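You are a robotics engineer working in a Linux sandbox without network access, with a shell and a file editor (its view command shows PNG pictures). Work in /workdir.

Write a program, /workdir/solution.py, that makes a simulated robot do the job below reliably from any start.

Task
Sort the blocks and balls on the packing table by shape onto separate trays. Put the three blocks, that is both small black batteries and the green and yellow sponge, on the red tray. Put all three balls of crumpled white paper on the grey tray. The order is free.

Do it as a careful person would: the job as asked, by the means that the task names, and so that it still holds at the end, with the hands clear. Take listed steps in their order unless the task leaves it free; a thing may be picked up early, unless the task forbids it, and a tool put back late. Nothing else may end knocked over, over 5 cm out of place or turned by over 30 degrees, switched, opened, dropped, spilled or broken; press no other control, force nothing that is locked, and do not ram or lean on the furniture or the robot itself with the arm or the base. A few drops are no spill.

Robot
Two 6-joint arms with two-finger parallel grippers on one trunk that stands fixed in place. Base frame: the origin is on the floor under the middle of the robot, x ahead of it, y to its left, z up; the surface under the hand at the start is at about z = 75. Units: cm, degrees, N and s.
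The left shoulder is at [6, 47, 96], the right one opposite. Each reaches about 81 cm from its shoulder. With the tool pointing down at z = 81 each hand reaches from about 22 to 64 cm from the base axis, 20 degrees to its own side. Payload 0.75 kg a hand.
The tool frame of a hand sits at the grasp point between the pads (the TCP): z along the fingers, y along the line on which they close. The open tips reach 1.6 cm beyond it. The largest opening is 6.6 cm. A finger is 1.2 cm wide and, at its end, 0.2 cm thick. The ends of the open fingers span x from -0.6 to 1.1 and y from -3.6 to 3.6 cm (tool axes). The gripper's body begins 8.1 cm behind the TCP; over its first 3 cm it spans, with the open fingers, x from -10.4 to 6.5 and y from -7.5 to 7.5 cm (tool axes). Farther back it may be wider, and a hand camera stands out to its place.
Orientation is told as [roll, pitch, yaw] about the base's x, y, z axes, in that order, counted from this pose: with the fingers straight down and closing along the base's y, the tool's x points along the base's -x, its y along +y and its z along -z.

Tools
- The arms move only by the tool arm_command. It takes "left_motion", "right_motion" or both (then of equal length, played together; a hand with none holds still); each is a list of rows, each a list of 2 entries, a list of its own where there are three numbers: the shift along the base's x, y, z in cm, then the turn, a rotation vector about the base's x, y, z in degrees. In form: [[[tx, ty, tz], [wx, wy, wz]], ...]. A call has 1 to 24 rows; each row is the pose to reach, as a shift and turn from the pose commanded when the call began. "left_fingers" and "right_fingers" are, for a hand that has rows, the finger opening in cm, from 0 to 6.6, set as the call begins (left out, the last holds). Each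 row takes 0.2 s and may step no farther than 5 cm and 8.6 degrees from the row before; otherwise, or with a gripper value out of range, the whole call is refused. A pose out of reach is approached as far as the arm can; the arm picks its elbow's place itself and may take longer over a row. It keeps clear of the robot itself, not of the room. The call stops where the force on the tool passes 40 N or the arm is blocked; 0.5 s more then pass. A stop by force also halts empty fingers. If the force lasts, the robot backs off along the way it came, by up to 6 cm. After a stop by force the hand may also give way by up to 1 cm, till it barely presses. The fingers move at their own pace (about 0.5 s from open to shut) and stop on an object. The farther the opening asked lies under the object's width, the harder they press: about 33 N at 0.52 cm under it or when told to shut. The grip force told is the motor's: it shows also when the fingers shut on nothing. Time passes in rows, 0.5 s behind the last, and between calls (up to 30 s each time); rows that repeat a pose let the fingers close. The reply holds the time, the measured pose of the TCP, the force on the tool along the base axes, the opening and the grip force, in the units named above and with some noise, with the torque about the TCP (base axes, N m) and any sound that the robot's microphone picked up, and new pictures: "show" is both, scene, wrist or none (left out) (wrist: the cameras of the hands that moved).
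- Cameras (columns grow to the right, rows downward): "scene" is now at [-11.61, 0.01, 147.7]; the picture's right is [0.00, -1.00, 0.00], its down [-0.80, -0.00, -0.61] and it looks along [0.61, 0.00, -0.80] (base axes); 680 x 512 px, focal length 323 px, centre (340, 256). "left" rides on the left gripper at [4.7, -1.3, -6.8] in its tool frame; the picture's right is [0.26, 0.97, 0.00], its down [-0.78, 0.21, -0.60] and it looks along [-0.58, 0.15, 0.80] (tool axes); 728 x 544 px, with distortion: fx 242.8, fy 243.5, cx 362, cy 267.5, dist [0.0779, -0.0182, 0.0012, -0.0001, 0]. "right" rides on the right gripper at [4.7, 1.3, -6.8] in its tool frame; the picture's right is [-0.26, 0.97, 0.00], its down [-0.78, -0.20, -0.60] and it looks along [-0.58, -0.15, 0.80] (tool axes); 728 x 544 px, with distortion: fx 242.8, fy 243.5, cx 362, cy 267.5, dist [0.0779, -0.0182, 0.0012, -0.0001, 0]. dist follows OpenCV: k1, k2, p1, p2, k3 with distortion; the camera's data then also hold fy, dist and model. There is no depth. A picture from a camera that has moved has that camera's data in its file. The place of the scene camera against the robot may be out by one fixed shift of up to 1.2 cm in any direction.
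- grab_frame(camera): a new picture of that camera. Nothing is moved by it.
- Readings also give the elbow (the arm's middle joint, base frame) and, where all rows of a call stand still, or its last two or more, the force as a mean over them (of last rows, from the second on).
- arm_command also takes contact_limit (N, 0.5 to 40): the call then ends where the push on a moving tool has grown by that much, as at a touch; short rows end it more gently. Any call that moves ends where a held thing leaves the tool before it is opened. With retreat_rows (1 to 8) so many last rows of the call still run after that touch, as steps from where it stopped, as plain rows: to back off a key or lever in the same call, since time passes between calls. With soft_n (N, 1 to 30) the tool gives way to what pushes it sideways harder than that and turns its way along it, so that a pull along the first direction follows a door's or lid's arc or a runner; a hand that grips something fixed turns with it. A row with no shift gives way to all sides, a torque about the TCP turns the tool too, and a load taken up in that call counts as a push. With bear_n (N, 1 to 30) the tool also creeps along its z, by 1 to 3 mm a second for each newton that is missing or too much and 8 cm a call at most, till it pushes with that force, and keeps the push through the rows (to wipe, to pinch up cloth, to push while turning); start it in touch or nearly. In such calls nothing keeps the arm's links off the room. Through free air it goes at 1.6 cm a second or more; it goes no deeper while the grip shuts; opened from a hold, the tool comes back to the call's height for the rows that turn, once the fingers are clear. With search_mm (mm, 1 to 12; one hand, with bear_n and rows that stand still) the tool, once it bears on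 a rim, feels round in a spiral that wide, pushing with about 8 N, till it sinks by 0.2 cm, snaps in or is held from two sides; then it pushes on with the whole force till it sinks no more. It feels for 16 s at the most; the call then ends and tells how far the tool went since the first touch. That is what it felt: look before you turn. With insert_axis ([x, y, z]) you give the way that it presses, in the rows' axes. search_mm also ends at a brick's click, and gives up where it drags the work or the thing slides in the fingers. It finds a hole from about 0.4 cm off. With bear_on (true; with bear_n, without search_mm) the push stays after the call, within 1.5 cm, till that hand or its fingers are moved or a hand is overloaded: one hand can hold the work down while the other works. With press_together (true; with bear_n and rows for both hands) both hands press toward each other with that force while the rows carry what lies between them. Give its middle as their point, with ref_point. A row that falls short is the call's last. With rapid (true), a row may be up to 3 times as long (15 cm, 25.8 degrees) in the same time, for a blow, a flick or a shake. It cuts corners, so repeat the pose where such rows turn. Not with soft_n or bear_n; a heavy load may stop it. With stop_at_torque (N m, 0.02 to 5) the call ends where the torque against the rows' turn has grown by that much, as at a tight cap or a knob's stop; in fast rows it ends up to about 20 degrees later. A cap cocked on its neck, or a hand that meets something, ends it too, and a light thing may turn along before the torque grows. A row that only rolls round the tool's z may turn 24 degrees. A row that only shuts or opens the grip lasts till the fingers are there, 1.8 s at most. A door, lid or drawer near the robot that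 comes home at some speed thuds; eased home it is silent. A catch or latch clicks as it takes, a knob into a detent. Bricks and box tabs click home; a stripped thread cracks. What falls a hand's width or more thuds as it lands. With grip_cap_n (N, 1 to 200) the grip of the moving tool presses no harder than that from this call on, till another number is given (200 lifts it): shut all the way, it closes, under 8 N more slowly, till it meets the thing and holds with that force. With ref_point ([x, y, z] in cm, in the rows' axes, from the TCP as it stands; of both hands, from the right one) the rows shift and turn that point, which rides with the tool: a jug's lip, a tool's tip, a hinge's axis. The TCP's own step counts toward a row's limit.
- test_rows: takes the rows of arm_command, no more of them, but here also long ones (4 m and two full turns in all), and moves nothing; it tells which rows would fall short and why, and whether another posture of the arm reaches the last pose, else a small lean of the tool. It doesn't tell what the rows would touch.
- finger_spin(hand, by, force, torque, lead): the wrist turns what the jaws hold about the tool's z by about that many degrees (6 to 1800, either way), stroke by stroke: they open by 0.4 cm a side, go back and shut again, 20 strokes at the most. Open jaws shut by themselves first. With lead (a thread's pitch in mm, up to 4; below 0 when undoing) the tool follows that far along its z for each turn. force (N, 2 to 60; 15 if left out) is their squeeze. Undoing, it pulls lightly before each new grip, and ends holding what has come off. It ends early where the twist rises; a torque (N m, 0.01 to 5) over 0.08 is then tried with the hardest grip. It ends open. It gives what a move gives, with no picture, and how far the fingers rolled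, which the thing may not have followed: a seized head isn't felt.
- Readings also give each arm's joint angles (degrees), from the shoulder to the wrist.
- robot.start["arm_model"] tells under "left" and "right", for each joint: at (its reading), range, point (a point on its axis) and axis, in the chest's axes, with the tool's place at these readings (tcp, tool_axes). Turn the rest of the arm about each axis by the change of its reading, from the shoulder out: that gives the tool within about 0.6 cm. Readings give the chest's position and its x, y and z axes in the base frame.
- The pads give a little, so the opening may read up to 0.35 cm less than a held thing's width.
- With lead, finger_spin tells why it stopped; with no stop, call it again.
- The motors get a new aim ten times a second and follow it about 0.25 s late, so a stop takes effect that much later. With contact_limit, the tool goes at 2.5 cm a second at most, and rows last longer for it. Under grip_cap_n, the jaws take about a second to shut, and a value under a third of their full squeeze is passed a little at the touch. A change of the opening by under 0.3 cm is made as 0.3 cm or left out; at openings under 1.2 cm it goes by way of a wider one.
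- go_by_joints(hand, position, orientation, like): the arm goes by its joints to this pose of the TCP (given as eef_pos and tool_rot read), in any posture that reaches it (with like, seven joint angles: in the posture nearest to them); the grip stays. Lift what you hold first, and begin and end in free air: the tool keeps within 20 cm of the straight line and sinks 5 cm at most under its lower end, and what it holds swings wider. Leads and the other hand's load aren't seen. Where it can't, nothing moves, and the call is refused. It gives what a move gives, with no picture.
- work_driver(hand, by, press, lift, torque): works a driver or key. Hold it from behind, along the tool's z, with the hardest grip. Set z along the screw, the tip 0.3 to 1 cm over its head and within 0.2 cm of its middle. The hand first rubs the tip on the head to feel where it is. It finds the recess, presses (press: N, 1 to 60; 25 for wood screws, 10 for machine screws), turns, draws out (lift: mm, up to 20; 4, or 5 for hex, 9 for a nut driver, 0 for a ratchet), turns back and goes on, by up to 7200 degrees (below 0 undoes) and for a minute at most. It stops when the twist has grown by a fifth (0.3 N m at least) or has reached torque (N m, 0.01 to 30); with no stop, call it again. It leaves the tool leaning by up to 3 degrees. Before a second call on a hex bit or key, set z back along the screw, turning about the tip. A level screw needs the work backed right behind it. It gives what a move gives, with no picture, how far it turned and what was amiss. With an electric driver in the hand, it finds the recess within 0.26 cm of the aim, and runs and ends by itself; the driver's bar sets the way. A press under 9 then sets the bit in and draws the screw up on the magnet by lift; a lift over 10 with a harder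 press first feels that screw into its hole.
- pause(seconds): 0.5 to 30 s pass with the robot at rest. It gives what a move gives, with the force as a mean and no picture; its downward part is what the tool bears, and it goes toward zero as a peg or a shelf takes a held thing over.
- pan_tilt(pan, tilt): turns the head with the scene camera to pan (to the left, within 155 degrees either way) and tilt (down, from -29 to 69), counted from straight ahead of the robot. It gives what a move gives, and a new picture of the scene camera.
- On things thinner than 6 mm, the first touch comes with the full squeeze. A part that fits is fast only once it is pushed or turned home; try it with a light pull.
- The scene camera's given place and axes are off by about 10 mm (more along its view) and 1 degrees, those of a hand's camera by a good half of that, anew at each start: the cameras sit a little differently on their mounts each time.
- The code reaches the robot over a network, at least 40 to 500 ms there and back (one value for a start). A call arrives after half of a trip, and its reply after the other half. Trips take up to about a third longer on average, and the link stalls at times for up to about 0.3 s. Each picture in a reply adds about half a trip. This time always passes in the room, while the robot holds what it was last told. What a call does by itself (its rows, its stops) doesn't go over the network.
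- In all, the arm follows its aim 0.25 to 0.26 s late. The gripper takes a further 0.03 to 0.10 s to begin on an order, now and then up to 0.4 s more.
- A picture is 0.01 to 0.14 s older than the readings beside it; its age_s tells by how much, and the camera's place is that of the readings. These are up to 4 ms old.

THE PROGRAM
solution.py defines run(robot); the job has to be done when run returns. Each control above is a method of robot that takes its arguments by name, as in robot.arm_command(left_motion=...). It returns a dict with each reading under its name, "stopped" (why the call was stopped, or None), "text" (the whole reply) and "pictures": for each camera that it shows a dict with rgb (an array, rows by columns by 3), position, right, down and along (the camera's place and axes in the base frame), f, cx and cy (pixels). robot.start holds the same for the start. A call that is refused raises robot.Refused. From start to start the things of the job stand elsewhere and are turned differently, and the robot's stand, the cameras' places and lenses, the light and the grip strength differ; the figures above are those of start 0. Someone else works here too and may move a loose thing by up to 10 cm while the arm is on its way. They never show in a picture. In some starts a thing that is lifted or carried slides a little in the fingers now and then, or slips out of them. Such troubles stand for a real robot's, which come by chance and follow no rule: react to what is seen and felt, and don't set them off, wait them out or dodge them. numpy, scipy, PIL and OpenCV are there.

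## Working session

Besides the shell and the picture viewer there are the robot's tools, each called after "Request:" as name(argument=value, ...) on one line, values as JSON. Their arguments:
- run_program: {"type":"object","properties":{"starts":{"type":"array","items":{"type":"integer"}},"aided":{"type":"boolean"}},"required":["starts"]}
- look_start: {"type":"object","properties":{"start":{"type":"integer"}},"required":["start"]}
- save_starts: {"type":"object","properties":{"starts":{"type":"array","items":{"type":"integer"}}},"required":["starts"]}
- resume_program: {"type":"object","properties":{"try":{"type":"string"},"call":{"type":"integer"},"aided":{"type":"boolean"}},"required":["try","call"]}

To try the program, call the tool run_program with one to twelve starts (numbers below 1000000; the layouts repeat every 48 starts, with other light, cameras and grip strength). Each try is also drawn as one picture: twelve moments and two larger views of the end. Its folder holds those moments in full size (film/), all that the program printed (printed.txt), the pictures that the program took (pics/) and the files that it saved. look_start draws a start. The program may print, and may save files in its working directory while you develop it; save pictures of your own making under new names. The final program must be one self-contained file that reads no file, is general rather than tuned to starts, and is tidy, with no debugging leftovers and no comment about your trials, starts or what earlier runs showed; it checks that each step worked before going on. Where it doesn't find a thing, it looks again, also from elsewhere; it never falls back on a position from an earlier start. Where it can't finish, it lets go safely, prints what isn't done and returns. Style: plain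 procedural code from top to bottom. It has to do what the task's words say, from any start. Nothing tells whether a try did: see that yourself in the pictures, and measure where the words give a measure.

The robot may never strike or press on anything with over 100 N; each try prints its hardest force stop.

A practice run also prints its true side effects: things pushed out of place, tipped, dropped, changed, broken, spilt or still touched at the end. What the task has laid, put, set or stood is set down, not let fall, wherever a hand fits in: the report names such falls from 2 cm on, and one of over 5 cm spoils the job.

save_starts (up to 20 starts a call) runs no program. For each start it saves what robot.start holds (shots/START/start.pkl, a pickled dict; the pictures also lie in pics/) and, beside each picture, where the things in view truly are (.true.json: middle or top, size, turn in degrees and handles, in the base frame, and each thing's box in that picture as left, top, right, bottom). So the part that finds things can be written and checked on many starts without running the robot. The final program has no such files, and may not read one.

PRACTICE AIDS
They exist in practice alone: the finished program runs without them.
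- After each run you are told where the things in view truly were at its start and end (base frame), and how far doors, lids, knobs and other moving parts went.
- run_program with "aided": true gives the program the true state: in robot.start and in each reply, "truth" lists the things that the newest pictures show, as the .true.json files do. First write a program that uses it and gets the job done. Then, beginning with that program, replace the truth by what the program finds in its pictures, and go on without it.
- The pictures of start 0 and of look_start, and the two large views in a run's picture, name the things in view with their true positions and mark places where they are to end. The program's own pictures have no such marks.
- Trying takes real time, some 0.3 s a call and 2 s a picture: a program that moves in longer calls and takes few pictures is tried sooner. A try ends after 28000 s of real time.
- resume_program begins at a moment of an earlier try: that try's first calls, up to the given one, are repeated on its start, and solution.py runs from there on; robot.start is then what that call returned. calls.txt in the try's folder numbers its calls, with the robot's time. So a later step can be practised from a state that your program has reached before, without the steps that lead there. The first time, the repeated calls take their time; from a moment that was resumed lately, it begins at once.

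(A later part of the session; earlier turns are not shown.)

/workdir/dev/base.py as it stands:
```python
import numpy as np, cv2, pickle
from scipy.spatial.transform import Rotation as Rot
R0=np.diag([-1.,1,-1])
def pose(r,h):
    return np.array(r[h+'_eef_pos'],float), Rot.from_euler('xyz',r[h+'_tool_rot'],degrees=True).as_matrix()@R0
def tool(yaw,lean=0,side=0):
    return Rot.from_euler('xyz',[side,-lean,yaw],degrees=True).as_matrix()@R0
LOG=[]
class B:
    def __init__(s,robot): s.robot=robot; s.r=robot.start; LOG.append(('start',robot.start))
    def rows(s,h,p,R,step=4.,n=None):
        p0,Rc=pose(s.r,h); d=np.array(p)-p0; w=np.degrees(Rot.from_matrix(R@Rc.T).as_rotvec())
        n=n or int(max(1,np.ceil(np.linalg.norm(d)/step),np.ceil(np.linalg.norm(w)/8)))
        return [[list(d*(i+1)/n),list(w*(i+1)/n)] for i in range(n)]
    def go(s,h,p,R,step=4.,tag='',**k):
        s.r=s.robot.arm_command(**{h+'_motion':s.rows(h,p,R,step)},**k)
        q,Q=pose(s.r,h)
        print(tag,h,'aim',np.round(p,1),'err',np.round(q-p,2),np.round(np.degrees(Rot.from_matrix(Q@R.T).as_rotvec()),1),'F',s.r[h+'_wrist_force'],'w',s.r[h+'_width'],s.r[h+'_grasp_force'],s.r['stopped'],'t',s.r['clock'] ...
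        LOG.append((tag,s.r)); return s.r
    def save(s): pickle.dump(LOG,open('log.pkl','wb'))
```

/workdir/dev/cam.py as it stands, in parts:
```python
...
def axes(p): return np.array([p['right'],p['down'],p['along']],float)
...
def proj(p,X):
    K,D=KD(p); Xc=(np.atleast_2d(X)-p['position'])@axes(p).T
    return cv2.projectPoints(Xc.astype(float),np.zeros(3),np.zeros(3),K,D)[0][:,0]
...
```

View /workdir/dev/g.png

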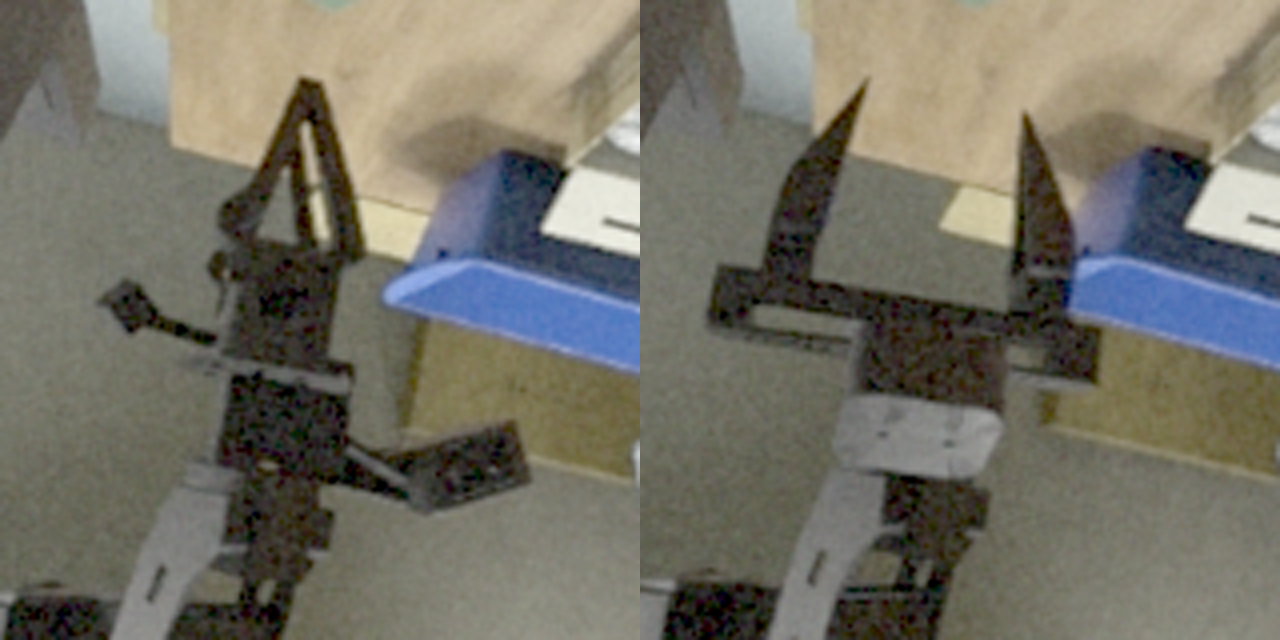

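```bash
cd /workdir; cat > dev/e2.py <<'E'
import sys; sys.path.insert(0,'dev')
from base import *; from cam import *
from scipy.optimize import least_squares
L=pickle.load(open('runs/004_start0/log.pkl','rb'))
r=[r for t,r in L if t=='h'][0]; p=r['pictures']['left']
X=np.array([[29.2,6,77.2],[31.6,-13.5,76.8],[33.1,-26,76.8],[48,-11,80],[82,-11,80]]); U=np.array([[341,62],[341,167],[341,199],[421,195],[571,241]])
print(proj(p,X).round(0),U)
def mod(v):
    q=dict(p); A=axes(p)@Rot.from_rotvec(v[:3],degrees=True).as_matrix().T; q.update(right=A[0],down=A[1],along=A[2],position=p['position']+v[3:]); return q
s=least_squares(lambda v:np.r_[(proj(mod(v),X)-U).ravel(),v[3:]*2],np.zeros(6)); print(s.x.round(2),s.fun.round(1))
q=mod(s.x)
for z in (75,78,81,83,85):
    print(z,hit(q,[[208,0],[266,190],[235,0],[279,185],[305,0],[308,250]],z).round(1)[:,:2].tolist())
# sponge corners in the right camera, true against read
for t,r in L:
    if 'right' in r['pictures'] and t!='start':
        p=r['pictures']['right']; im=p['rgb'].astype(int); m=((im[...,1]>im[...,0]*1.3)&(im[...,1]>im[...,2]*1.1)&(im[...,1]>15)).astype(np.uint8)
        m=cv2.morphologyEx(m,cv2.MORPH_OPEN,np.ones((5,5)))
        c=max(cv2.findContours(m,0,1)[0],key=cv2.contourArea)[:,0]
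        P=hit(p,c,78.2); print(t,r['right_eef_pos'],np.round(np.hstack(cv2.minAreaRect(P[:,:2].astype(np.float32))),2))
for h in ('left','right'):
    p=L[0][1]['pictures'][h]; x,R=pose(L[0][1],h)
    print(h,proj(p,x+np.array([[-.6,3.3,1.6],[1.1,3.3,1.6],[-.6,-3.3,1.6],[1.1,-3.3,1.6],[0,0,0]])@R.T).round(0).tolist())
E
python3 dev/e2.py
cat > dev/e3.py <<'E'
import sys; sys.path.insert(0,'dev')
from base import *; from cam import *
rows=[]
for h in ('left','right'):
  ims=[]
  for s in range(0,12,2):
    d=pickle.load(open(f'shots/{s}/start.pkl','rb')); p=d['pictures'][h]; x,R=pose(d,h)
    im=(255*(p['rgb']/255.)**.6).astype(np.uint8).copy()
    for u in proj(p,x+np.array([[-.6,3.3,1.6],[1.1,3.3,1.6],[-.6,-3.3,1.6],[1.1,-3.3,1.6],[0,0,0]])@R.T): cv2.circle(im,tuple(u.round().astype(int)),2,(255,0,0),-1)
    ims.append(im[160:320,245:485]); print(h,s,p['f'],p['cx'],p['cy'],p['dist'],((p['position']-x)@R).round(2),(axes(p)@R).round(2)[2])
  rows.append(np.hstack(ims))
cv2.imwrite('dev/g.png',np.vstack(rows)[...,::-1])
E
python3 dev/e3.py
```

```text
[[328.  79.]
 [332. 179.]
 [333. 211.]
 [409. 207.]
 [555. 245.]] [[341  62]
 [341 167]
 [341 199]
 [421 195]
 [571 241]]
[-3.35  1.73 -0.7   0.    0.19 -0.28] [-0.2 -0.8  1.1 -0.4  1.1  0.6 -1.1  2.  -0.3 -0.9  0.   0.4 -0.6]
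75 [[13.1, 5.1], [12.1, -36.1], [16.4, 6.2], [16.2, -31.3], [24.4, 8.9], [23.0, -82.8]]
78 [[14.9, 7.3], [14.0, -30.2], [17.9, 8.3], [17.8, -25.8], [25.2, 10.8], [24.0, -72.8]]
81 [[16.7, 9.6], [15.9, -24.3], [19.4, 10.5], [19.3, -20.4], [26.0, 12.7], [24.9, -62.7]]
83 [[17.9, 11.0], [17.1, -20.4], [20.4, 11.9], [20.3, -16.7], [26.5, 13.9], [25.5, -56.0]]
85 [[19.1, 12.5], [18.4, -16.4], [21.4, 13.3], [21.3, -13.1], [27.1, 15.2], [26.1, -49.3]]
a [32.6, -26.97, 95.18] [ 34.43 -26.29   6.43   9.53  67.5 ]
b [33.31, -25.84, 88.49] [ 34.05 -26.21   6.45   9.6   67.44]
c [33.16, -25.93, 84.26] [ 33.79 -26.09   6.49   9.66  68.01]
d [32.95, -26.0, 80.77] [ 33.61 -25.93   6.43   9.6   67.99]
d [33.29, -26.34, 80.97] [ 33.62 -25.94   6.53   9.75  67.44]
e [33.4, -25.8, 86.12] [ 33.92 -25.41   6.66  10.03  68.31]
f [33.31, -25.95, 83.09] [ 33.67 -25.31   6.67  10.17  68.59]
left [[433.0, 270.0], [452.0, 236.0], [276.0, 235.0], [278.0, 193.0], [363.0, 265.0]]
right [[447.0, 237.0], [445.0, 195.0], [289.0, 272.0], [270.0, 238.0], [360.0, 268.0]]
left 0 242.8 362.0 267.5 [ 0.0779 -0.0182  0.0012 -0.0001  0.    ] [ 4.72 -1.27 -6.76] [-0.58  0.15  0.8 ]
left 2 242.8 362.0 267.5 [ 0.0779 -0.0182  0.0012 -0.0001  0.    ] [ 4.72 -1.28 -6.75] [-0.58  0.15  0.8 ]
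left 4 242.8 362.0 267.5 [ 0.0779 -0.0182  0.0012 -0.0001  0.    ] [ 4.77 -1.23 -6.76] [-0.58  0.15  0.8 ]
left 6 242.8 362.0 267.5 [ 0.0779 -0.0182  0.0012 -0.0001  0.    ] [ 4.76 -1.26 -6.75] [-0.58  0.15  0.8 ]
left 8 242.8 362.0 267.5 [ 0.0779 -0.0182  0.0012 -0.0001  0.    ] [ 4.74 -1.24 -6.75] [-0.58  0.15  0.8 ]
left 10 242.8 362.0 267.5 [ 0.0779 -0.0182  0.0012 -0.0001  0.    ] [ 4.73 -1.23 -6.7 ] [-0.58  0.15  0.8 ]
right 0 242.8 362.0 267.5 [ 0.0779 -0.0182  0.0012 -0.0001  0.    ] [ 4.76  1.34 -6.64] [-0.58 -0.15  0.8 ]
right 2 242.8 362.0 267.5 [ 0.0779 -0.0182  0.0012 -0.0001  0.    ] [ 4.73  1.35 -6.68] [-0.58 -0.15  0.8 ]
right 4 242.8 362.0 267.5 [ 0.0779 -0.0182  0.0012 -0.0001  0.    ] [ 4.75  1.25 -6.69] [-0.58 -0.16  0.8 ]
right 6 242.8 362.0 267.5 [ 0.0779 -0.0182  0.0012 -0.0001  0.    ] [ 4.76  1.19 -6.7 ] [-0.58 -0.15  0.8 ]
right 8 242.8 362.0 267.5 [ 0.0779 -0.0182  0.0012 -0.0001  0.    ] [ 4.7   1.2  -6.66] [-0.58 -0.15  0.8 ]
right 10 242.8 362.0 267.5 [ 0.0779 -0.0182  0.0012 -0.0001  0.    ] [ 4.74  1.22 -6.66] [-0.58 -0.15  0.8 ]
```

View /workdir/dev/g.png

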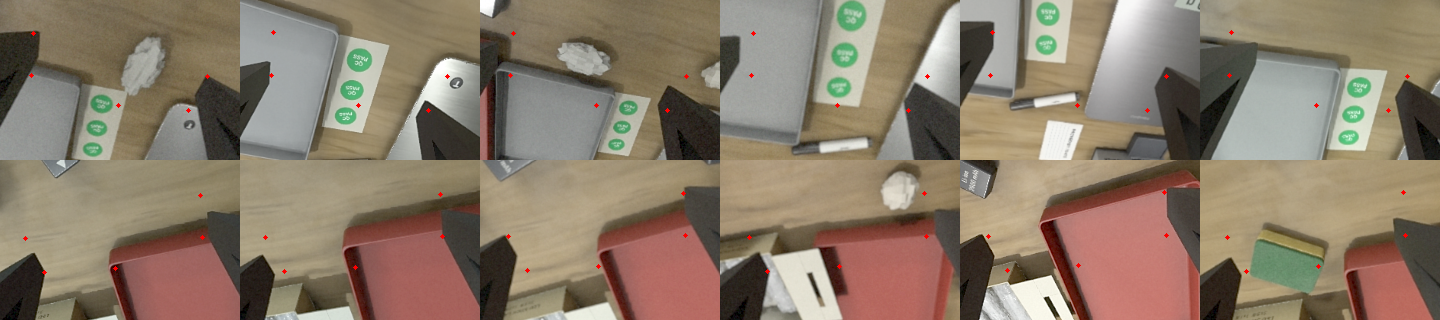

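```bash
cd /workdir; cat dev/base.py > solution.py; cat >> solution.py <<'E'
def run(robot):
    b=B(robot)
    for h,s in (('left',1),('right',-1)):
        b.go(h,[36,s*50,100],tool(0),tag='park')
    LOG.append(('sc',robot.grab_frame(camera='scene')))
    for h,s in (('left',1),('right',-1)):
        b.go(h,[36,s*50,90],tool(-s*20,-15),tag='low',show='wrist')
        for w in (4.4,2.2,0,6.6):
            b.r=robot.arm_command(**{h+'_motion':[[[0,0,0],[0,0,0]]]*4,h+'_fingers':w},show='wrist'); LOG.append((f'w{h}',b.r))
        b.go(h,[36,s*50,100],tool(0),tag='park')
    b.save()
E
```

```text
(no output)
```

Request:
run_program(starts=[1,2,7,10], aided=true)

```text
start 1: the program ran to its end; ended at 25 s after 15 calls; force stops 0; side effects: none; picture: runs/005_start1/film.png
truly, at the start (base frame, cm): printer battery middle [27.8, -20.8, 76.5], turned -69.0 degrees; red tray top [60.0, -15.0, 75.3], turned -90.0 degrees; printer battery middle [25.1, 1.6, 76.5], turned 150.0 degrees; sponge middle [26.3, -42.2, 76.6]; crumpled wrapper middle [29.7, 12.4, 77.0], turned -114.0 degrees; grey tray top [58.0, 6.5, 75.4], turned -90.0 degrees; paper ball middle [36.8, -8.7, 77.2], turned -130.0 degrees; paper ball middle [38.0, 33.8, 77.2], turned 129.0 degrees; mailer box left flap middle [60.7, -30.4, 80.8], turned to 180.1 degrees (shut 0.0, open 180.0); red tray middle [60.0, -15.0, 77.5], turned -90.0 degrees; long wrapped lamp middle [60.6, -37.3, 77.4], turned -89.0 degrees; grey tray middle [58.0, 6.5, 76.5], turned -90.0 degrees; short wrapped lamp middle [59.3, -42.3, 77.4], turned -88.0 degrees; green pass sticker middle [50.0, 20.1, 75.1], turned -90.0 degrees; mailer box middle [60.9, -44.2, 78.0], turned -88.0 degrees; green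 pass sticker middle [55.0, 20.5, 75.1], turned -80.0 degrees
truly, at the end (base frame, cm): printer battery middle [27.8, -20.8, 76.5], turned -69.0 degrees; red tray top [60.0, -15.0, 75.3], turned -90.0 degrees; printer battery middle [25.1, 1.6, 76.5], turned 150.0 degrees; sponge middle [26.3, -42.2, 76.6]; crumpled wrapper middle [29.7, 12.4, 77.0], turned -114.0 degrees; grey tray top [58.0, 6.5, 75.4], turned -90.0 degrees; paper ball middle [36.8, -8.7, 77.2], turned -130.0 degrees; paper ball middle [38.0, 33.8, 77.2], turned 129.0 degrees; mailer box right flap middle [61.7, -57.4, 82.6], turned to 152.0 degrees (shut 0.0, open 180.0); short wrapped lamp middle [59.3, -42.3, 77.4], turned -88.0 degrees; long wrapped lamp middle [61.1, -46.5, 77.4], turned -88.0 degrees; long wrapped lamp middle [61.8, -51.2, 77.4], turned -88.0 degrees; mailer box middle [60.9, -44.2, 78.0], turned -88.0 degrees; parcel scale middle [59.5, 41.5, 75.9], turned -90.0 degrees; long wrapped lamp middle [60.6, -37.3, 77.4], turned -89.0 degrees; mailer box left flap middle [60.7, -30.4, 80.8], turned to 180.1 degrees (shut 0.0, open 180.0)
truly, parts that move: mailer box left flap turns from 0 (shut) to 180 (open) degrees: 180.1 at the start, 180.1 to 180.1 on the way, 180.1 at the end; mailer box right flap turns from 0 (shut) to 180 (open) degrees: 152 at the start, 152 to 152 on the way, 152 at the end
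park left aim [ 36  50 100] err [-0.26 -0.03  0.67] [-0.7  0.3 -0.2] F [-8.6, -1.1, -1.5] w 6.6 0.1 None t 2.8
park right aim [ 36 -50 100] err [0.05 0.32 0.12] [ 0.8  1.1 -0. ] F [13.4, -0.5, 3.0] w 6.6 0.1 None t 5.2
low left aim [36 50 90] err [ 0.36 -0.02  0.49] [-0.8 -0.9  0.7] F [2.6, 0.9, 5.8] w 6.6 0.2 None t 6.8
park left aim [ 36  50 100] err [-0.27  0.04 -1.21] [ 0.3  2.4 -0.7] F [0.6, -0.7, -8.9] w 6.56 0.1 None t 15.3
low right aim [ 36 -50  90] err [ 0.16 -0.13  0.81] [ 0.9 -2.  -0.5] F [1.2, -1.4, 5.9] w 6.6 0.1 None t 16.7
park right aim [ 36 -50 100] err [-0.15 -0.13 -1.04] [-0.   2.1  0.7] F [2.5, 0.4, -8.5] w 6.56 0.1 None t 25.2

start 2: the program ran to its end; ended at 29 s after 15 calls; force stops 0; side effects: none; picture: runs/005_start2/film.png
truly, at the start (base frame, cm): printer battery middle [25.5, -15.3, 76.5], turned -175.0 degrees; red tray top [60.0, -5.0, 75.3], turned -90.0 degrees; printer battery middle [32.6, 9.0, 76.5], turned -63.0 degrees; sponge middle [26.5, -31.1, 76.6]; crumpled wrapper middle [30.5, 19.3, 77.0], turned -99.0 degrees; grey tray top [58.0, 16.5, 75.4], turned -90.0 degrees; paper ball middle [25.2, -2.9, 77.2], turned -121.0 degrees; paper ball middle [37.0, 29.1, 77.2], turned -17.0 degrees; green pass sticker middle [50.0, 30.1, 75.1], turned -90.0 degrees; green pass sticker middle [55.0, 30.5, 75.1], turned -80.0 degrees; sticker sheet middle [55.0, 30.5, 75.0], turned -86.0 degrees; parcel scale tare button middle [48.8, 44.0, 76.9], slid to -0.0 (shut 0.0, open 0.2); grey tray middle [58.0, 16.5, 76.5], turned -90.0 degrees; green pass sticker middle [60.0, 30.8, 75.1], turned -70.0 degrees; mailer box left flap middle [60.7, -20.4, 80.8], turned to 180.1 degrees (shut 0.0, open 180.0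); red tray middle [60.0, -5.0, 77.5], turned -90.0 degrees
truly, at the end (base frame, cm): printer battery middle [25.5, -15.3, 76.5], turned -175.0 degrees; red tray top [60.0, -5.0, 75.3], turned -90.0 degrees; printer battery middle [32.6, 9.0, 76.5], turned -63.0 degrees; sponge middle [26.5, -31.1, 76.6]; crumpled wrapper middle [30.5, 19.3, 77.0], turned -99.0 degrees; grey tray top [58.0, 16.5, 75.4], turned -90.0 degrees; paper ball middle [25.2, -2.9, 77.2], turned -121.0 degrees; paper ball middle [37.0, 29.1, 77.2], turned -17.0 degrees; parcel scale tare button middle [48.8, 44.0, 76.9], slid to -0.0 (shut 0.0, open 0.2); mailer box right flap middle [61.7, -47.4, 82.6], turned to 152.0 degrees (shut 0.0, open 180.0); parcel scale middle [59.5, 51.5, 75.9], turned -90.0 degrees; green pass sticker middle [50.0, 30.1, 75.1], turned -90.0 degrees; long wrapped lamp middle [61.8, -41.2, 77.4], turned -88.0 degrees; long wrapped lamp middle [61.1, -36.5, 77.4], turned -88.0 degrees; green pass sticker middle [55.0, 30.5, 75.1], turned -80.0 degrees; sticker sheet middle [55.0, 30.5, 75.0], turned -86.0 degrees
truly, parts that move: parcel scale tare button slides from 0 (shut) to 2 (open) mm: -0 at the start, -0 to -0 on the way, -0 at the end; mailer box left flap turns from 0 (shut) to 180 (open) degrees: 180.1 at the start, 180.1 to 180.1 on the way, 180.1 at the end; mailer box right flap turns from 0 (shut) to 180 (open) degrees: 152 at the start, 152 to 152 on the way, 152 at the end
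park left aim [ 36  50 100] err [ 0.22 -0.11  0.06] [-0.4  0.7 -0.2] F [15.3, 1.9, 3.9] w 6.59 0.2 None t 2.1
park right aim [ 36 -50 100] err [-0.09  0.21  0.  ] [ 0.6  0.6 -0. ] F [-3.7, 0.9, -7.7] w 6.59 0.0 None t 4.9
low left aim [36 50 90] err [-0.11  0.16  0.89] [-0.9 -2.   0.4] F [2.6, 0.5, 6.0] w 6.59 0.1 None t 7.0
park left aim [ 36  50 100] err [-0.01 -0.17 -1.21] [ 0.3  2.2 -0.7] F [-1.3, 0.0, -9.0] w 6.59 0.0 None t 17.5
low right aim [ 36 -50  90] err [ 0.09 -0.12  0.84] [ 0.8 -0.8 -0.5] F [4.5, -1.3, 6.4] w 6.59 0.0 None t 19.1
park right aim [ 36 -50 100] err [-0.2   0.21 -1.06] [-0.3  2.   0.9] F [-1.4, 1.4, -8.9] w 6.59 0.1 None t 28.9

start 7: the program ran to its end; ended at 24 s after 15 calls; force stops 0; side effects: none; picture: runs/005_start7/film.png
truly, at the start (base frame, cm): printer battery middle [24.1, -20.6, 76.5], turned 24.0 degrees; red tray top [60.0, -15.0, 75.3], turned -90.0 degrees; printer battery middle [36.6, 2.1, 76.5], turned 165.0 degrees; sponge middle [32.2, -33.1, 76.6]; crumpled wrapper middle [33.4, 15.6, 77.0], turned 148.0 degrees; grey tray top [58.0, 6.5, 75.4], turned -90.0 degrees; paper ball middle [25.8, -6.4, 77.2], turned 4.0 degrees; paper ball middle [36.2, 30.7, 77.2], turned -74.0 degrees; green pass sticker middle [50.0, 20.1, 75.1], turned -90.0 degrees; mailer box left flap middle [60.7, -30.4, 80.8], turned to 180.1 degrees (shut 0.0, open 180.0); red tray middle [60.0, -15.0, 77.5], turned -90.0 degrees; green pass sticker middle [55.0, 20.5, 75.1], turned -80.0 degrees; sticker sheet middle [55.0, 20.5, 75.0], turned -86.0 degrees; grey tray middle [58.0, 6.5, 76.5], turned -90.0 degrees; long wrapped lamp middle [60.6, -37.3, 77.4], turned -89.0 degrees; green pass sticker middle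 [60.0, 20.8, 75.1], turned -70.0 degrees
truly, at the end (base frame, cm): printer battery middle [24.1, -20.6, 76.5], turned 24.0 degrees; red tray top [60.0, -15.0, 75.3], turned -90.0 degrees; printer battery middle [36.6, 2.1, 76.5], turned 165.0 degrees; sponge middle [32.2, -33.1, 76.6]; crumpled wrapper middle [33.4, 15.6, 77.0], turned 148.0 degrees; grey tray top [58.0, 6.5, 75.4], turned -90.0 degrees; paper ball middle [25.8, -6.4, 77.2], turned 4.0 degrees; paper ball middle [36.2, 30.7, 77.2], turned -74.0 degrees; parcel scale tare button middle [48.8, 34.0, 76.9], slid to -0.0 (shut 0.0, open 0.2); mailer box right flap middle [61.7, -57.4, 82.6], turned to 152.0 degrees (shut 0.0, open 180.0); short wrapped lamp middle [59.3, -42.3, 77.4], turned -88.0 degrees; long wrapped lamp middle [61.1, -46.5, 77.4], turned -88.0 degrees; long wrapped lamp middle [61.8, -51.2, 77.4], turned -88.0 degrees; mailer box middle [60.9, -44.2, 78.0], turned -88.0 degrees; parcel scale middle [59.5, 41.5, 75.9], turned -90.0 degrees; long wrapped lamp middle [60.6, -37.3, 77.4], turned -89.0 degrees
truly, parts that move: mailer box left flap turns from 0 (shut) to 180 (open) degrees: 180.1 at the start, 180.1 to 180.1 on the way, 180.1 at the end; mailer box right flap turns from 0 (shut) to 180 (open) degrees: 152 at the start, 152 to 152 on the way, 152 at the end; parcel scale tare button slides from 0 (shut) to 2 (open) mm: -0 at the start, -0 to -0 on the way, -0 at the end
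park left aim [ 36  50 100] err [-0.16 -0.01  0.  ] [-1.   0.7  0. ] F [-2.5, -0.8, -3.2] w 6.61 0.1 None t 2.5
park right aim [ 36 -50 100] err [ 0.38  0.12 -0.01] [0.5 0.8 0.1] F [11.8, -0.7, -0.5] w 6.61 0.0 None t 4.8
low left aim [36 50 90] err [ 0.07 -0.04  1.05] [-0.5 -1.3  0.5] F [3.7, 0.5, 5.8] w 6.61 0.0 None t 6.3
park left aim [ 36  50 100] err [-0.1  -0.14 -1.46] [ 0.2  2.4 -0.6] F [-0.2, -1.9, -10.2] w 6.61 0.1 None t 14.2
low right aim [ 36 -50  90] err [-0.23  0.24  0.67] [ 0.9 -1.5 -0.9] F [1.6, -0.6, 6.1] w 6.61 0.1 None t 15.6
park right aim [ 36 -50 100] err [ 0.07 -0.02 -0.93] [-0.1  1.9  0.5] F [1.8, 1.9, -8.4] w 6.59 0.0 None t 23.6

start 10: the program ran to its end; ended at 29 s after 15 calls; force stops 0; side effects: none; picture: runs/005_start10/film.png
truly, at the start (base frame, cm): printer battery middle [29.2, -15.0, 76.5], turned -150.0 degrees; red tray top [65.0, 0.0, 75.3], turned -90.0 degrees; printer battery middle [42.7, 11.4, 76.5], turned -46.0 degrees; sponge middle [47.7, -18.9, 76.6]; crumpled wrapper middle [35.3, 26.8, 77.0], turned -103.0 degrees; grey tray top [63.0, 21.5, 75.4], turned -90.0 degrees; paper ball middle [33.2, 12.6, 77.2], turned -146.0 degrees; paper ball middle [29.4, 38.4, 77.2], turned -32.0 degrees; green pass sticker middle [55.0, 35.1, 75.1], turned -90.0 degrees; green pass sticker middle [60.0, 35.5, 75.1], turned -80.0 degrees; sticker sheet middle [60.0, 35.5, 75.0], turned -86.0 degrees; grey tray middle [63.0, 21.5, 76.5], turned -90.0 degrees; parcel scale tare button middle [53.7, 49.1, 76.9], slid to -0.0 (shut 0.0, open 0.2); green pass sticker middle [65.0, 35.8, 75.1], turned -70.0 degrees; mailer box left flap middle [65.7, -15.4, 80.8], turned to 180.1 degrees (shut 0.0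, open 180.0); red tray middle [65.0, 0.0, 77.5], turned -90.0 degrees
truly, at the end (base frame, cm): printer battery middle [29.2, -15.0, 76.5], turned -150.0 degrees; red tray top [65.0, 0.0, 75.3], turned -90.0 degrees; printer battery middle [42.7, 11.4, 76.5], turned -46.0 degrees; sponge middle [47.7, -18.9, 76.6]; crumpled wrapper middle [35.3, 26.8, 77.0], turned -103.0 degrees; grey tray top [63.0, 21.5, 75.4], turned -90.0 degrees; paper ball middle [33.2, 12.6, 77.2], turned -146.0 degrees; paper ball middle [29.4, 38.4, 77.2], turned -32.0 degrees; parcel scale tare button middle [53.7, 49.1, 76.9], slid to -0.0 (shut 0.0, open 0.2); green pass sticker middle [55.0, 35.1, 75.1], turned -90.0 degrees; mailer box right flap middle [66.7, -42.4, 82.6], turned to 152.0 degrees (shut 0.0, open 180.0); green pass sticker middle [60.0, 35.5, 75.1], turned -80.0 degrees; sticker sheet middle [60.0, 35.5, 75.0], turned -86.0 degrees; parcel scale middle [64.5, 56.5, 75.9], turned -90.0 degrees; long wrapped lamp middle [66.8, -36.1, 77.4], turned -88.0 degrees; green pass sticker middle [65.0, 35.8, 75.1], turned -70.0 degrees
truly, parts that move: parcel scale tare button slides from 0 (shut) to 2 (open) mm: -0 at the start, -0 to -0 on the way, -0 at the end; mailer box left flap turns from 0 (shut) to 180 (open) degrees: 180.1 at the start, 180.1 to 180.1 on the way, 180.1 at the end; mailer box right flap turns from 0 (shut) to 180 (open) degrees: 152 at the start, 152 to 152 on the way, 152 at the end
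park left aim [ 36  50 100] err [ 0.28 -0.12  0.01] [-0.4  0.3 -0.1] F [14.3, 2.0, 1.8] w 6.6 0.0 None t 2.1
park right aim [ 36 -50 100] err [-0.17  0.17  0.14] [ 1.1  0.9 -0.1] F [-4.1, 1.3, -7.8] w 6.6 0.1 None t 5.1
low left aim [36 50 90] err [-0.05  0.03  0.98] [-0.6 -1.5  1. ] F [1.8, 0.4, 7.1] w 6.6 0.0 None t 7.2
park left aim [ 36  50 100] err [-0.06 -0.09 -1.12] [ 0.1  2.  -0.4] F [-0.3, -1.3, -9.9] w 6.6 0.1 None t 17.0
low right aim [ 36 -50  90] err [0.02 0.05 0.78] [ 0.7 -1.1 -0.4] F [3.9, -0.2, 6.6] w 6.6 0.1 None t 18.6
park right aim [ 36 -50 100] err [-0.06  0.08 -1.1 ] [-0.2  1.8  0.7] F [0.3, 0.7, -9.2] w 6.6 0.1 None t 28.4
```

```bash
cd /workdir; cat > dev/e4.py <<'E'
import sys; sys.path.insert(0,'dev')
from base import *; from cam import *
L=pickle.load(open('runs/005_start1/log.pkl','rb'))
ps=[r for t,r in L if t=='wright']
print([r['right_width'] for r in ps])
G=lambda im:(255*(im/255.)**.55).astype(np.uint8)
a=np.hstack([G(ps[3]['pictures']['right']['rgb']),G(ps[2]['pictures']['right']['rgb'])])
c=np.hstack([cv2.resize(G(ps[i]['pictures']['right']['rgb'][180:320,245:487]),(728,420),interpolation=cv2.INTER_CUBIC) for i in (3,1)])
cv2.imwrite('dev/g.png',np.vstack([a,c])[...,::-1])
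E
python3 dev/e4.py
```

```text
[4.4, 2.2, 0.0, 6.56]
```

View /workdir/dev/g.png

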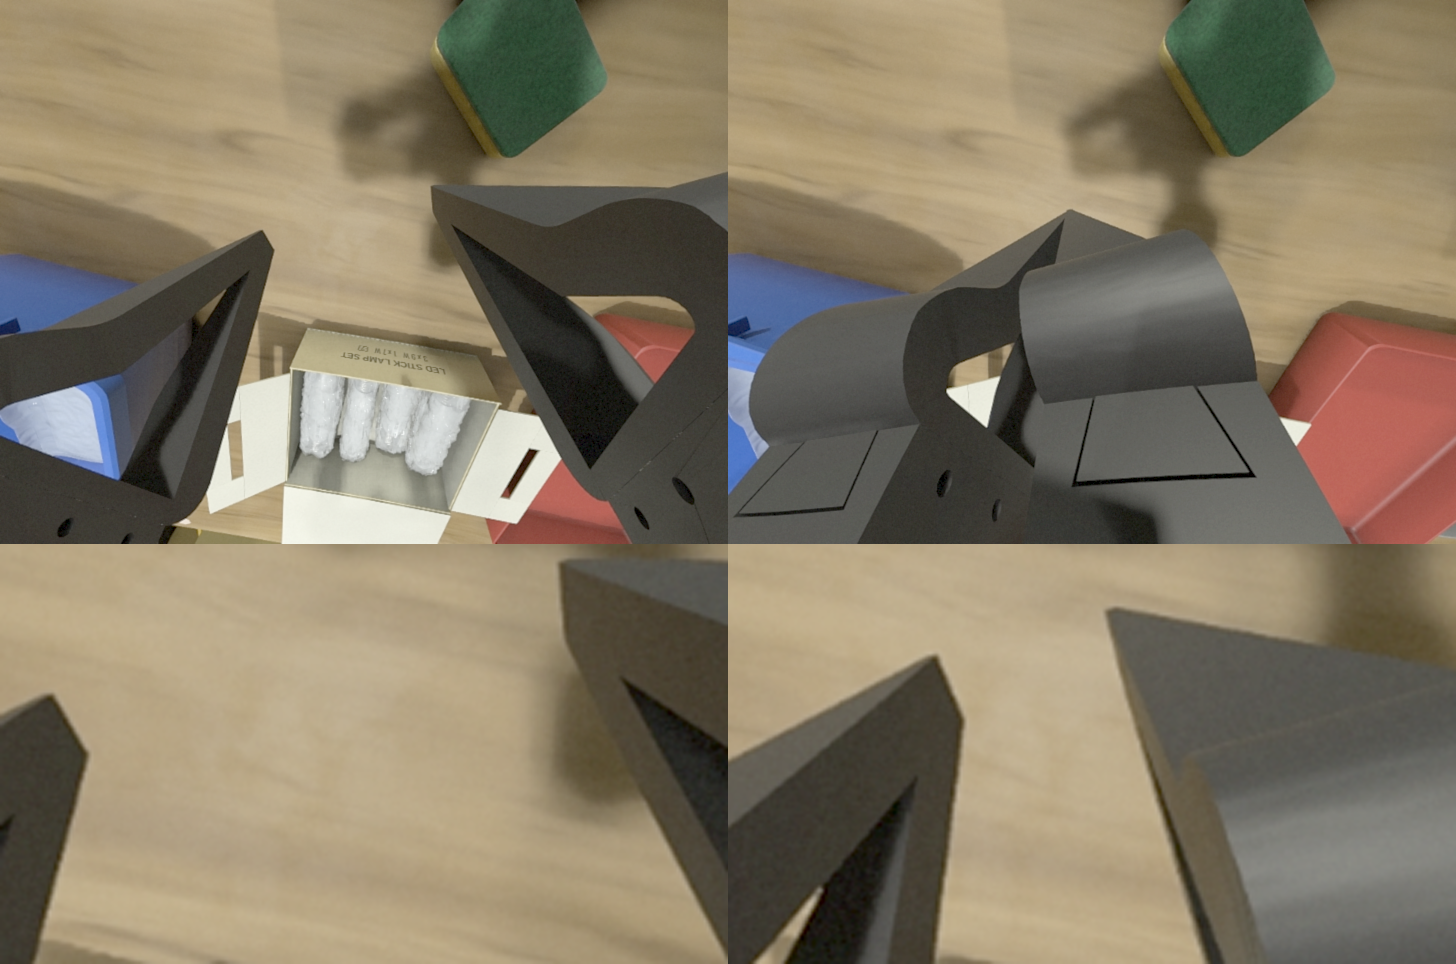

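```bash
cd /workdir; cat > dev/e5.py <<'E'
import sys; sys.path.insert(0,'dev')
from base import *; from cam import *
from scipy.optimize import least_squares
from scipy.ndimage import map_coordinates, gaussian_filter
NOM={}
for h in ('left','right'):
    P=[];A=[]
    for s in range(48):
        d=pickle.load(open(f'shots/{s}/start.pkl','rb')); p=d['pictures'][h]; x,R=pose(d,h)
        P.append((p['position']-x)@R); A.append(axes(p)@R)
    NOM[h]=(np.mean(P,0),Rot.from_matrix(A).mean().as_matrix()); print(h,NOM[h][0].round(3),np.std(P,0).round(2),NOM[h][1].round(4).tolist())
pickle.dump(NOM,open('dev/nom.pkl','wb'))
K,D=KD(p)
# model per finger, inner face at y=0 (y outward): A,B tip corners; U upper edge end; L lower edge end
def pts(m,w,s):
    A=np.array([m[0],0,m[1]]);B=np.array([m[2],0,m[3]]);Lo=np.array([m[4],m[5],m[3]-3.0]);A2=np.array([m[0],m[8],m[1]]);U=np.array([m[6],m[7],m[1]-2.5])
    out=[]
    for a,b,n in ((U,A2,14),(A,B,5),(B,Lo,14)):
        for t in np.linspace(.12,.88,n) if n<6 else np.linspace(.05,.95,n):
            out.append([a+(b-a)*t,a+(b-a)*(t+.01)])
    o=np.array(out); o[...,1]=(o[...,1]+w/2)*s; return o
def pr(h,v,X):
    c,A=NOM[h]; A=Rot.from_rotvec(v[3:],degrees=True).as_matrix()@A
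    return cv2.projectPoints((X-c-v[:3])@A.T,np.zeros(3),np.zeros(3),K,D)[0][:,0]
def edge(h,v,m,w):
    U=[];N=[]
    for s in (1,-1):
        o=pts(m,w,s); u=pr(h,v,o[:,0]); t=pr(h,v,o[:,1])-u; t/=np.linalg.norm(t,axis=1)[:,None]
        U.append(u);N.append(np.c_[t[:,1],-t[:,0]]*-s)
    return np.vstack(U),np.vstack(N)
def samp(I,u): return map_coordinates(I,[u[...,1],u[...,0]],order=1,mode='nearest')
m=np.array([.5,1.6,-.3,1.6,-1.6,0,1.5,.9,.15])
data=[]
for st in (1,2,7,10):
    L=pickle.load(open(f'runs/005_start{st}/log.pkl','rb'))
    for h in ('left','right'):
        ps=[r for t,r in L if t=='w'+h]
        obs=[(r[h+'_width'],gaussian_filter(r['pictures'][h]['rgb'].astype(float).mean(2),.8),r['pictures'][h]['rgb']) for r in (ps[3],ps[0])]
        best=(-1e9,)
        Ls=[np.log(o[1]+8) for o in obs]
        for a in np.arange(-1.2,1.21,.12):
          for b in np.arange(-1.2,1.21,.12):
            for c in (-.8,-.4,0,.4,.8):
                v=np.array([a,b,c,0,0,0]); u,n=edge(h,v,m,obs[0][0]); sc=np.clip(samp(Ls[0],u+n*5)-samp(Ls[0],u-n*5),-1,.6).sum()
                if sc>best[0]: best=(sc,v)
        data.append([h,obs,best[1]])
def search(I,u,n,r):
    s=np.arange(-r,r+.01,.25); pf=samp(I,u[:,None]+n[:,None]*s[None,:,None]); g=pf[:,8:]-pf[:,:-8]; k=g.argmax(1); return u+n*s[4:-4][k][:,None]
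x=np.r_[m,np.concatenate([d[2] for d in data])]
for r in (14,10,6,4,3):
    T=[[ (lambda u,n:(search(I,u,n,r),n))(*edge(d[0],x[9+6*i:15+6*i],x[:9],w)) for w,I,_ in d[1]] for i,d in enumerate(data)]
    def f(x):
        o=[]
        for i,d in enumerate(data):
            v=x[9+6*i:15+6*i]
            for (w,I,_),(t,n) in zip(d[1],T[i]): o.append(((edge(d[0],v,x[:9],w)[0]-t)*n).sum(1))
            o.append(v/np.array([.4,.4,.4,.5,.5,.5])*.5)
        return np.concatenate(o)
    s=least_squares(f,x,loss='soft_l1',f_scale=.5,max_nfev=12); x=s.x; print(r,np.median(abs(s.fun)).round(2),np.percentile(abs(s.fun),90).round(2),x[:9].round(3))
print(x[9:].reshape(-1,6).round(2))
ims=[]
for i,d in enumerate(data):
    im=(255*(d[1][0][2]/255.)**.55).astype(np.uint8).copy()
    for u in edge(d[0],x[9+6*i:15+6*i],x[:9],d[1][0][0])[0]: cv2.circle(im,tuple(u.round().astype(int)),1,(255,0,0),-1)
    ims.append(im[160:360,180:540])
cv2.imwrite('dev/g.png',np.vstack([np.hstack(ims[:4]),np.hstack(ims[4:])])[...,::-1])
E
time python3 dev/e5.py
```

```text
left [ 4.743 -1.26  -6.744] [0.04 0.02 0.05] [[0.2559, 0.9667, 0.0001], [-0.7758, 0.2054, -0.5967], [-0.5768, 0.1526, 0.8025]]
right [ 4.749  1.26  -6.675] [0.04 0.05 0.03] [[-0.2562, 0.9666, 0.0001], [-0.7758, -0.2055, -0.5966], [-0.5767, -0.1529, 0.8025]]
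14 0.26 3.51 [ 0.553  1.857 -0.35   1.828 -1.434  0.313  1.089  1.441  0.351]
10 0.18 0.55 [ 0.58   1.826 -0.375  1.828 -1.448  0.292  1.102  1.306  0.269]
6 0.17 0.46 [ 0.52   1.765 -0.436  1.771 -1.53   0.302  1.044  1.305  0.264]
4 0.18 0.47 [ 0.532  1.749 -0.436  1.75  -1.523  0.298  1.049  1.289  0.232]
3 0.19 0.5 [ 0.557  1.731 -0.427  1.73  -1.518  0.299  1.057  1.287  0.189]
[[-0.52  0.32  0.78  0.72 -0.66 -0.71]
 [-0.85  0.53 -0.29 -0.3   0.57  0.05]
 [ 0.87  0.11 -0.34 -0.31 -0.38  0.76]
 [-0.2   0.28  0.67 -0.07  0.56 -0.39]
 [-0.49  0.78  0.55  0.81 -0.93 -0.1 ]
 [ 0.64 -0.05 -0.41 -0.17  0.15  0.59]
 [ 0.22 -0.63 -1.18  0.03  0.22  0.22]
 [ 0.37  0.59  0.15  0.55  1.43 -0.01]]
real	0m22.276s
user	0m24.829s
sys	0m0.316s
```

View /workdir/dev/g.png

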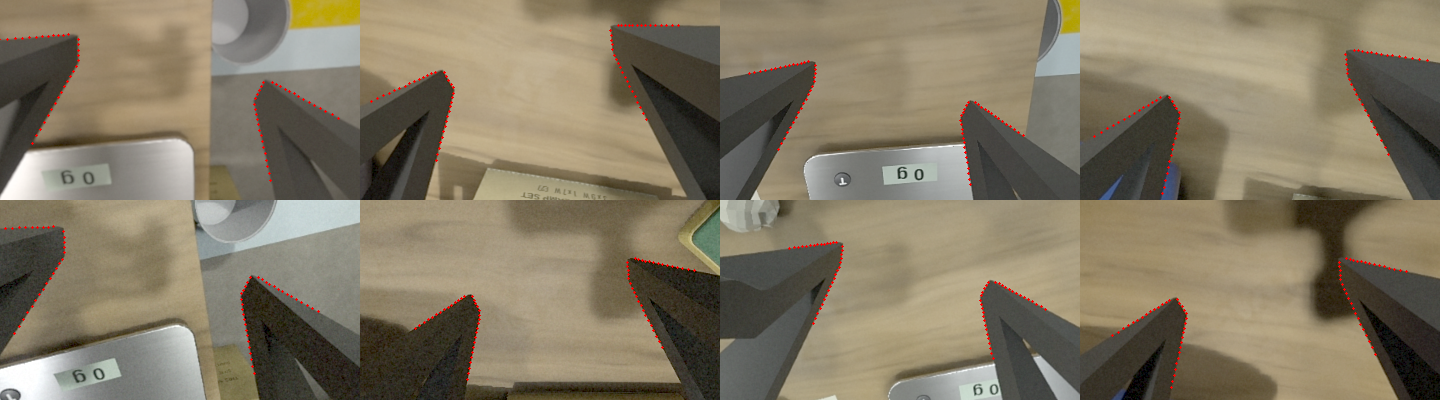

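```bash
cd /workdir; cat > dev/e6.py <<'E'
import sys; sys.path.insert(0,'dev')
from base import *; from cam import *
import json
def feat(rgb,s):
    I=cv2.GaussianBlur(rgb.astype(np.float32),(0,0),s)+4; L=np.log(I)
    return L[...,0]-L[...,2], L[...,1]-(L[...,0]+L[...,2])/2, np.log(I.mean(2))
res={}
ims=[]
for s in range(48):
    d=pickle.load(open(f'shots/{s}/start.pkl','rb')); p=d['pictures']['scene']
    u,v,l=feat(p['rgb'],1.)
    G=np.array([[x,y,75] for x in np.arange(25,45,1.) for y in np.arange(-45,40,1.)]); g=proj(p,G).round().astype(int)
    w=[np.median(a[g[:,1],g[:,0]]) for a in (u,v,l)]
    res.setdefault('wood',[]).append(w)
    res.setdefault('wood5',[]).append([np.percentile(a[g[:,1],g[:,0]],10)-b for a,b in zip((u,v,l),w)])
    for t in json.load(open(f'shots/{s}/pics/000_scene.true.json'))['things']:
        if 'box' in t and any(k in t['name'] for k in ['tray','battery','sponge','ball','wrapper']):
            b=t['box']; cx,cy=(b[0]+b[2])//2,(b[1]+b[3])//2; r=3 if 'tray' not in t['name'] else 14
            if 'sponge' in t['name']: cy-=3
            res.setdefault(t['name'],[]).append([np.median(a[cy-r:cy+r,cx-r:cx+r])-b for a,b in zip((u,v,l),w)]+[np.median(u[cy-r:cy+r,cx-r:cx+r])/w[0]])
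    if s in (0,2,5,7,8,18,33,41):
        c=proj(p,[45,0,75])[0].astype(int); sl=np.s_[max(0,c[1]-70):max(0,c[1]-70)+170,c[0]-180:c[0]+180]
        ims.append(np.hstack([p['rgb'][sl],np.dstack([np.clip(u/w[0]*180,0,255)]*3).astype(np.uint8)[sl]]))
for k,a in res.items(): print(k,np.percentile(a,[0,10,50,90,100],axis=0).T.round(2).tolist())
cv2.imwrite('dev/g.png',np.vstack([np.hstack(ims[i:i+2]) for i in range(0,8,2)])[...,::-1])
E
python3 dev/e6.py
```

```text
wood [[0.37, 0.5, 0.56, 0.68, 0.72], [0.07, 0.08, 0.11, 0.13, 0.14], [4.17, 4.24, 4.35, 4.53, 4.7]]
wood5 [[-0.52, -0.45, -0.31, -0.17, -0.11], [-0.42, -0.09, -0.04, -0.03, -0.02], [-0.92, -0.61, -0.47, -0.38, -0.36]]
printer battery [[-0.66, -0.61, -0.57, -0.55, -0.53], [-0.11, -0.1, -0.09, -0.08, -0.03], [-1.45, -0.68, -0.09, 0.73, 1.08], [-0.65, -0.16, -0.01, 0.11, 0.21]]
sponge [[-0.72, -0.7, -0.66, -0.64, -0.63], [0.27, 0.3, 0.33, 0.36, 0.4], [-0.33, -0.27, -0.12, -0.04, 0.13], [-0.93, -0.34, -0.19, -0.02, 0.1]]
crumpled wrapper [[-0.55, -0.53, -0.5, -0.47, -0.43], [-0.08, -0.07, -0.06, -0.05, -0.05], [-0.22, 0.23, 0.51, 0.65, 0.82], [-0.38, 0.02, 0.13, 0.23, 0.3]]
paper ball [[-0.51, -0.47, -0.43, -0.4, -0.26], [-0.08, -0.07, -0.05, -0.04, -0.0], [-0.43, 0.3, 0.56, 0.75, 0.86], [-0.22, 0.14, 0.25, 0.33, 0.51]]
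grey tray [[-0.63, -0.59, -0.56, -0.54, -0.53], [-0.1, -0.09, -0.08, -0.07, -0.07], [-0.26, 0.31, 0.39, 0.46, 0.48], [-0.59, -0.14, 0.0, 0.12, 0.22]]
red tray [[0.09, 0.22, 0.3, 0.35, 0.4], [-0.48, -0.46, -0.43, -0.4, -0.34], [-0.81, 0.09, 0.19, 0.29, 0.35], [1.17, 1.34, 1.54, 1.66, 1.72]]
```

View /workdir/dev/g.png

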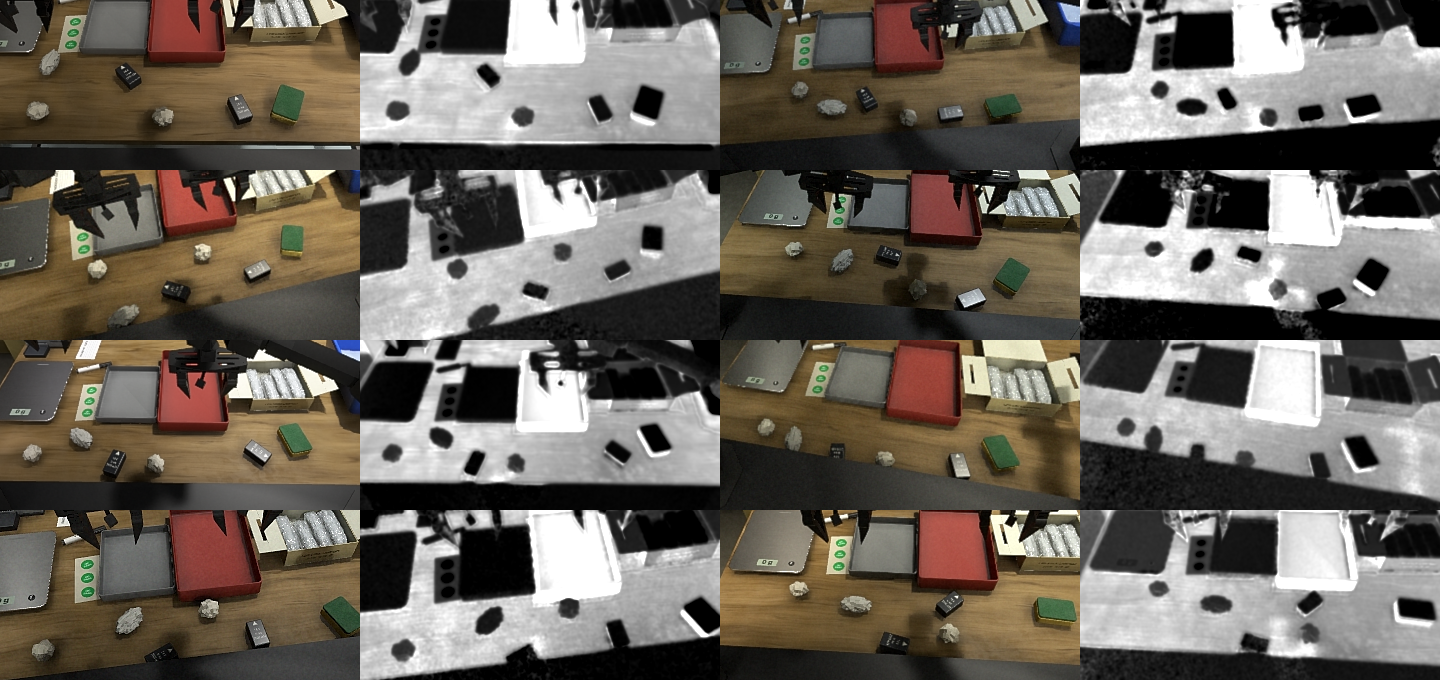

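```bash
cd /workdir; cat dev/base.py > solution.py; cat >> solution.py <<'E'
def run(robot):
    rng=np.random.default_rng(1)
    out=[]
    for h,s in (('right',-1),('left',1)):
        p,R=pose(robot.start,h); R=tool(0); r=robot.start
        def cmd(p2,R2,step=4,hold=0):
            nonlocal p,R,r
            d=p2-p; w=np.degrees(Rot.from_matrix(R2@R.T).as_rotvec())
            n=int(max(1,np.ceil(np.linalg.norm(d)/step),np.ceil(np.linalg.norm(w)/8)))
            rows=[[list(d*(i+1)/n),list(w*(i+1)/n)] for i in range(n)]; rows+=[rows[-1]]*hold
            r=robot.arm_command(**{h+'_motion':rows}); p,R=p2,R2
            out.append((h,p,R,n,hold,{k:v for k,v in r.items() if k.startswith(h) or k in('stopped','clock')}))
        for c,yaw,lean in (([30,s*35,90],0,0),([33,s*8,88],-s*40,15),([53,s*6,88],-s*40,25),([42,s*25,88],s*60,0)):
            cmd(np.array(c,float),tool(yaw,lean))
            for i in range(14):
                sc=[.4,1,2.5][i%3]
                cmd(np.array(c)+np.clip(rng.normal(size=3),-1.3,1.3)*sc*[.5,.5,1],tool(yaw+rng.normal()*sc,lean+rng.normal()*sc*.5),hold=int(i%2)*2)
        cmd(np.array([35,s*50,100.]),tool(0))
    pickle.dump((robot.start['arm_model'],{k:v for k,v in robot.start.items() if k!='pictures'},out),open('log.pkl','wb'))
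E
```

```text
(no output)
```

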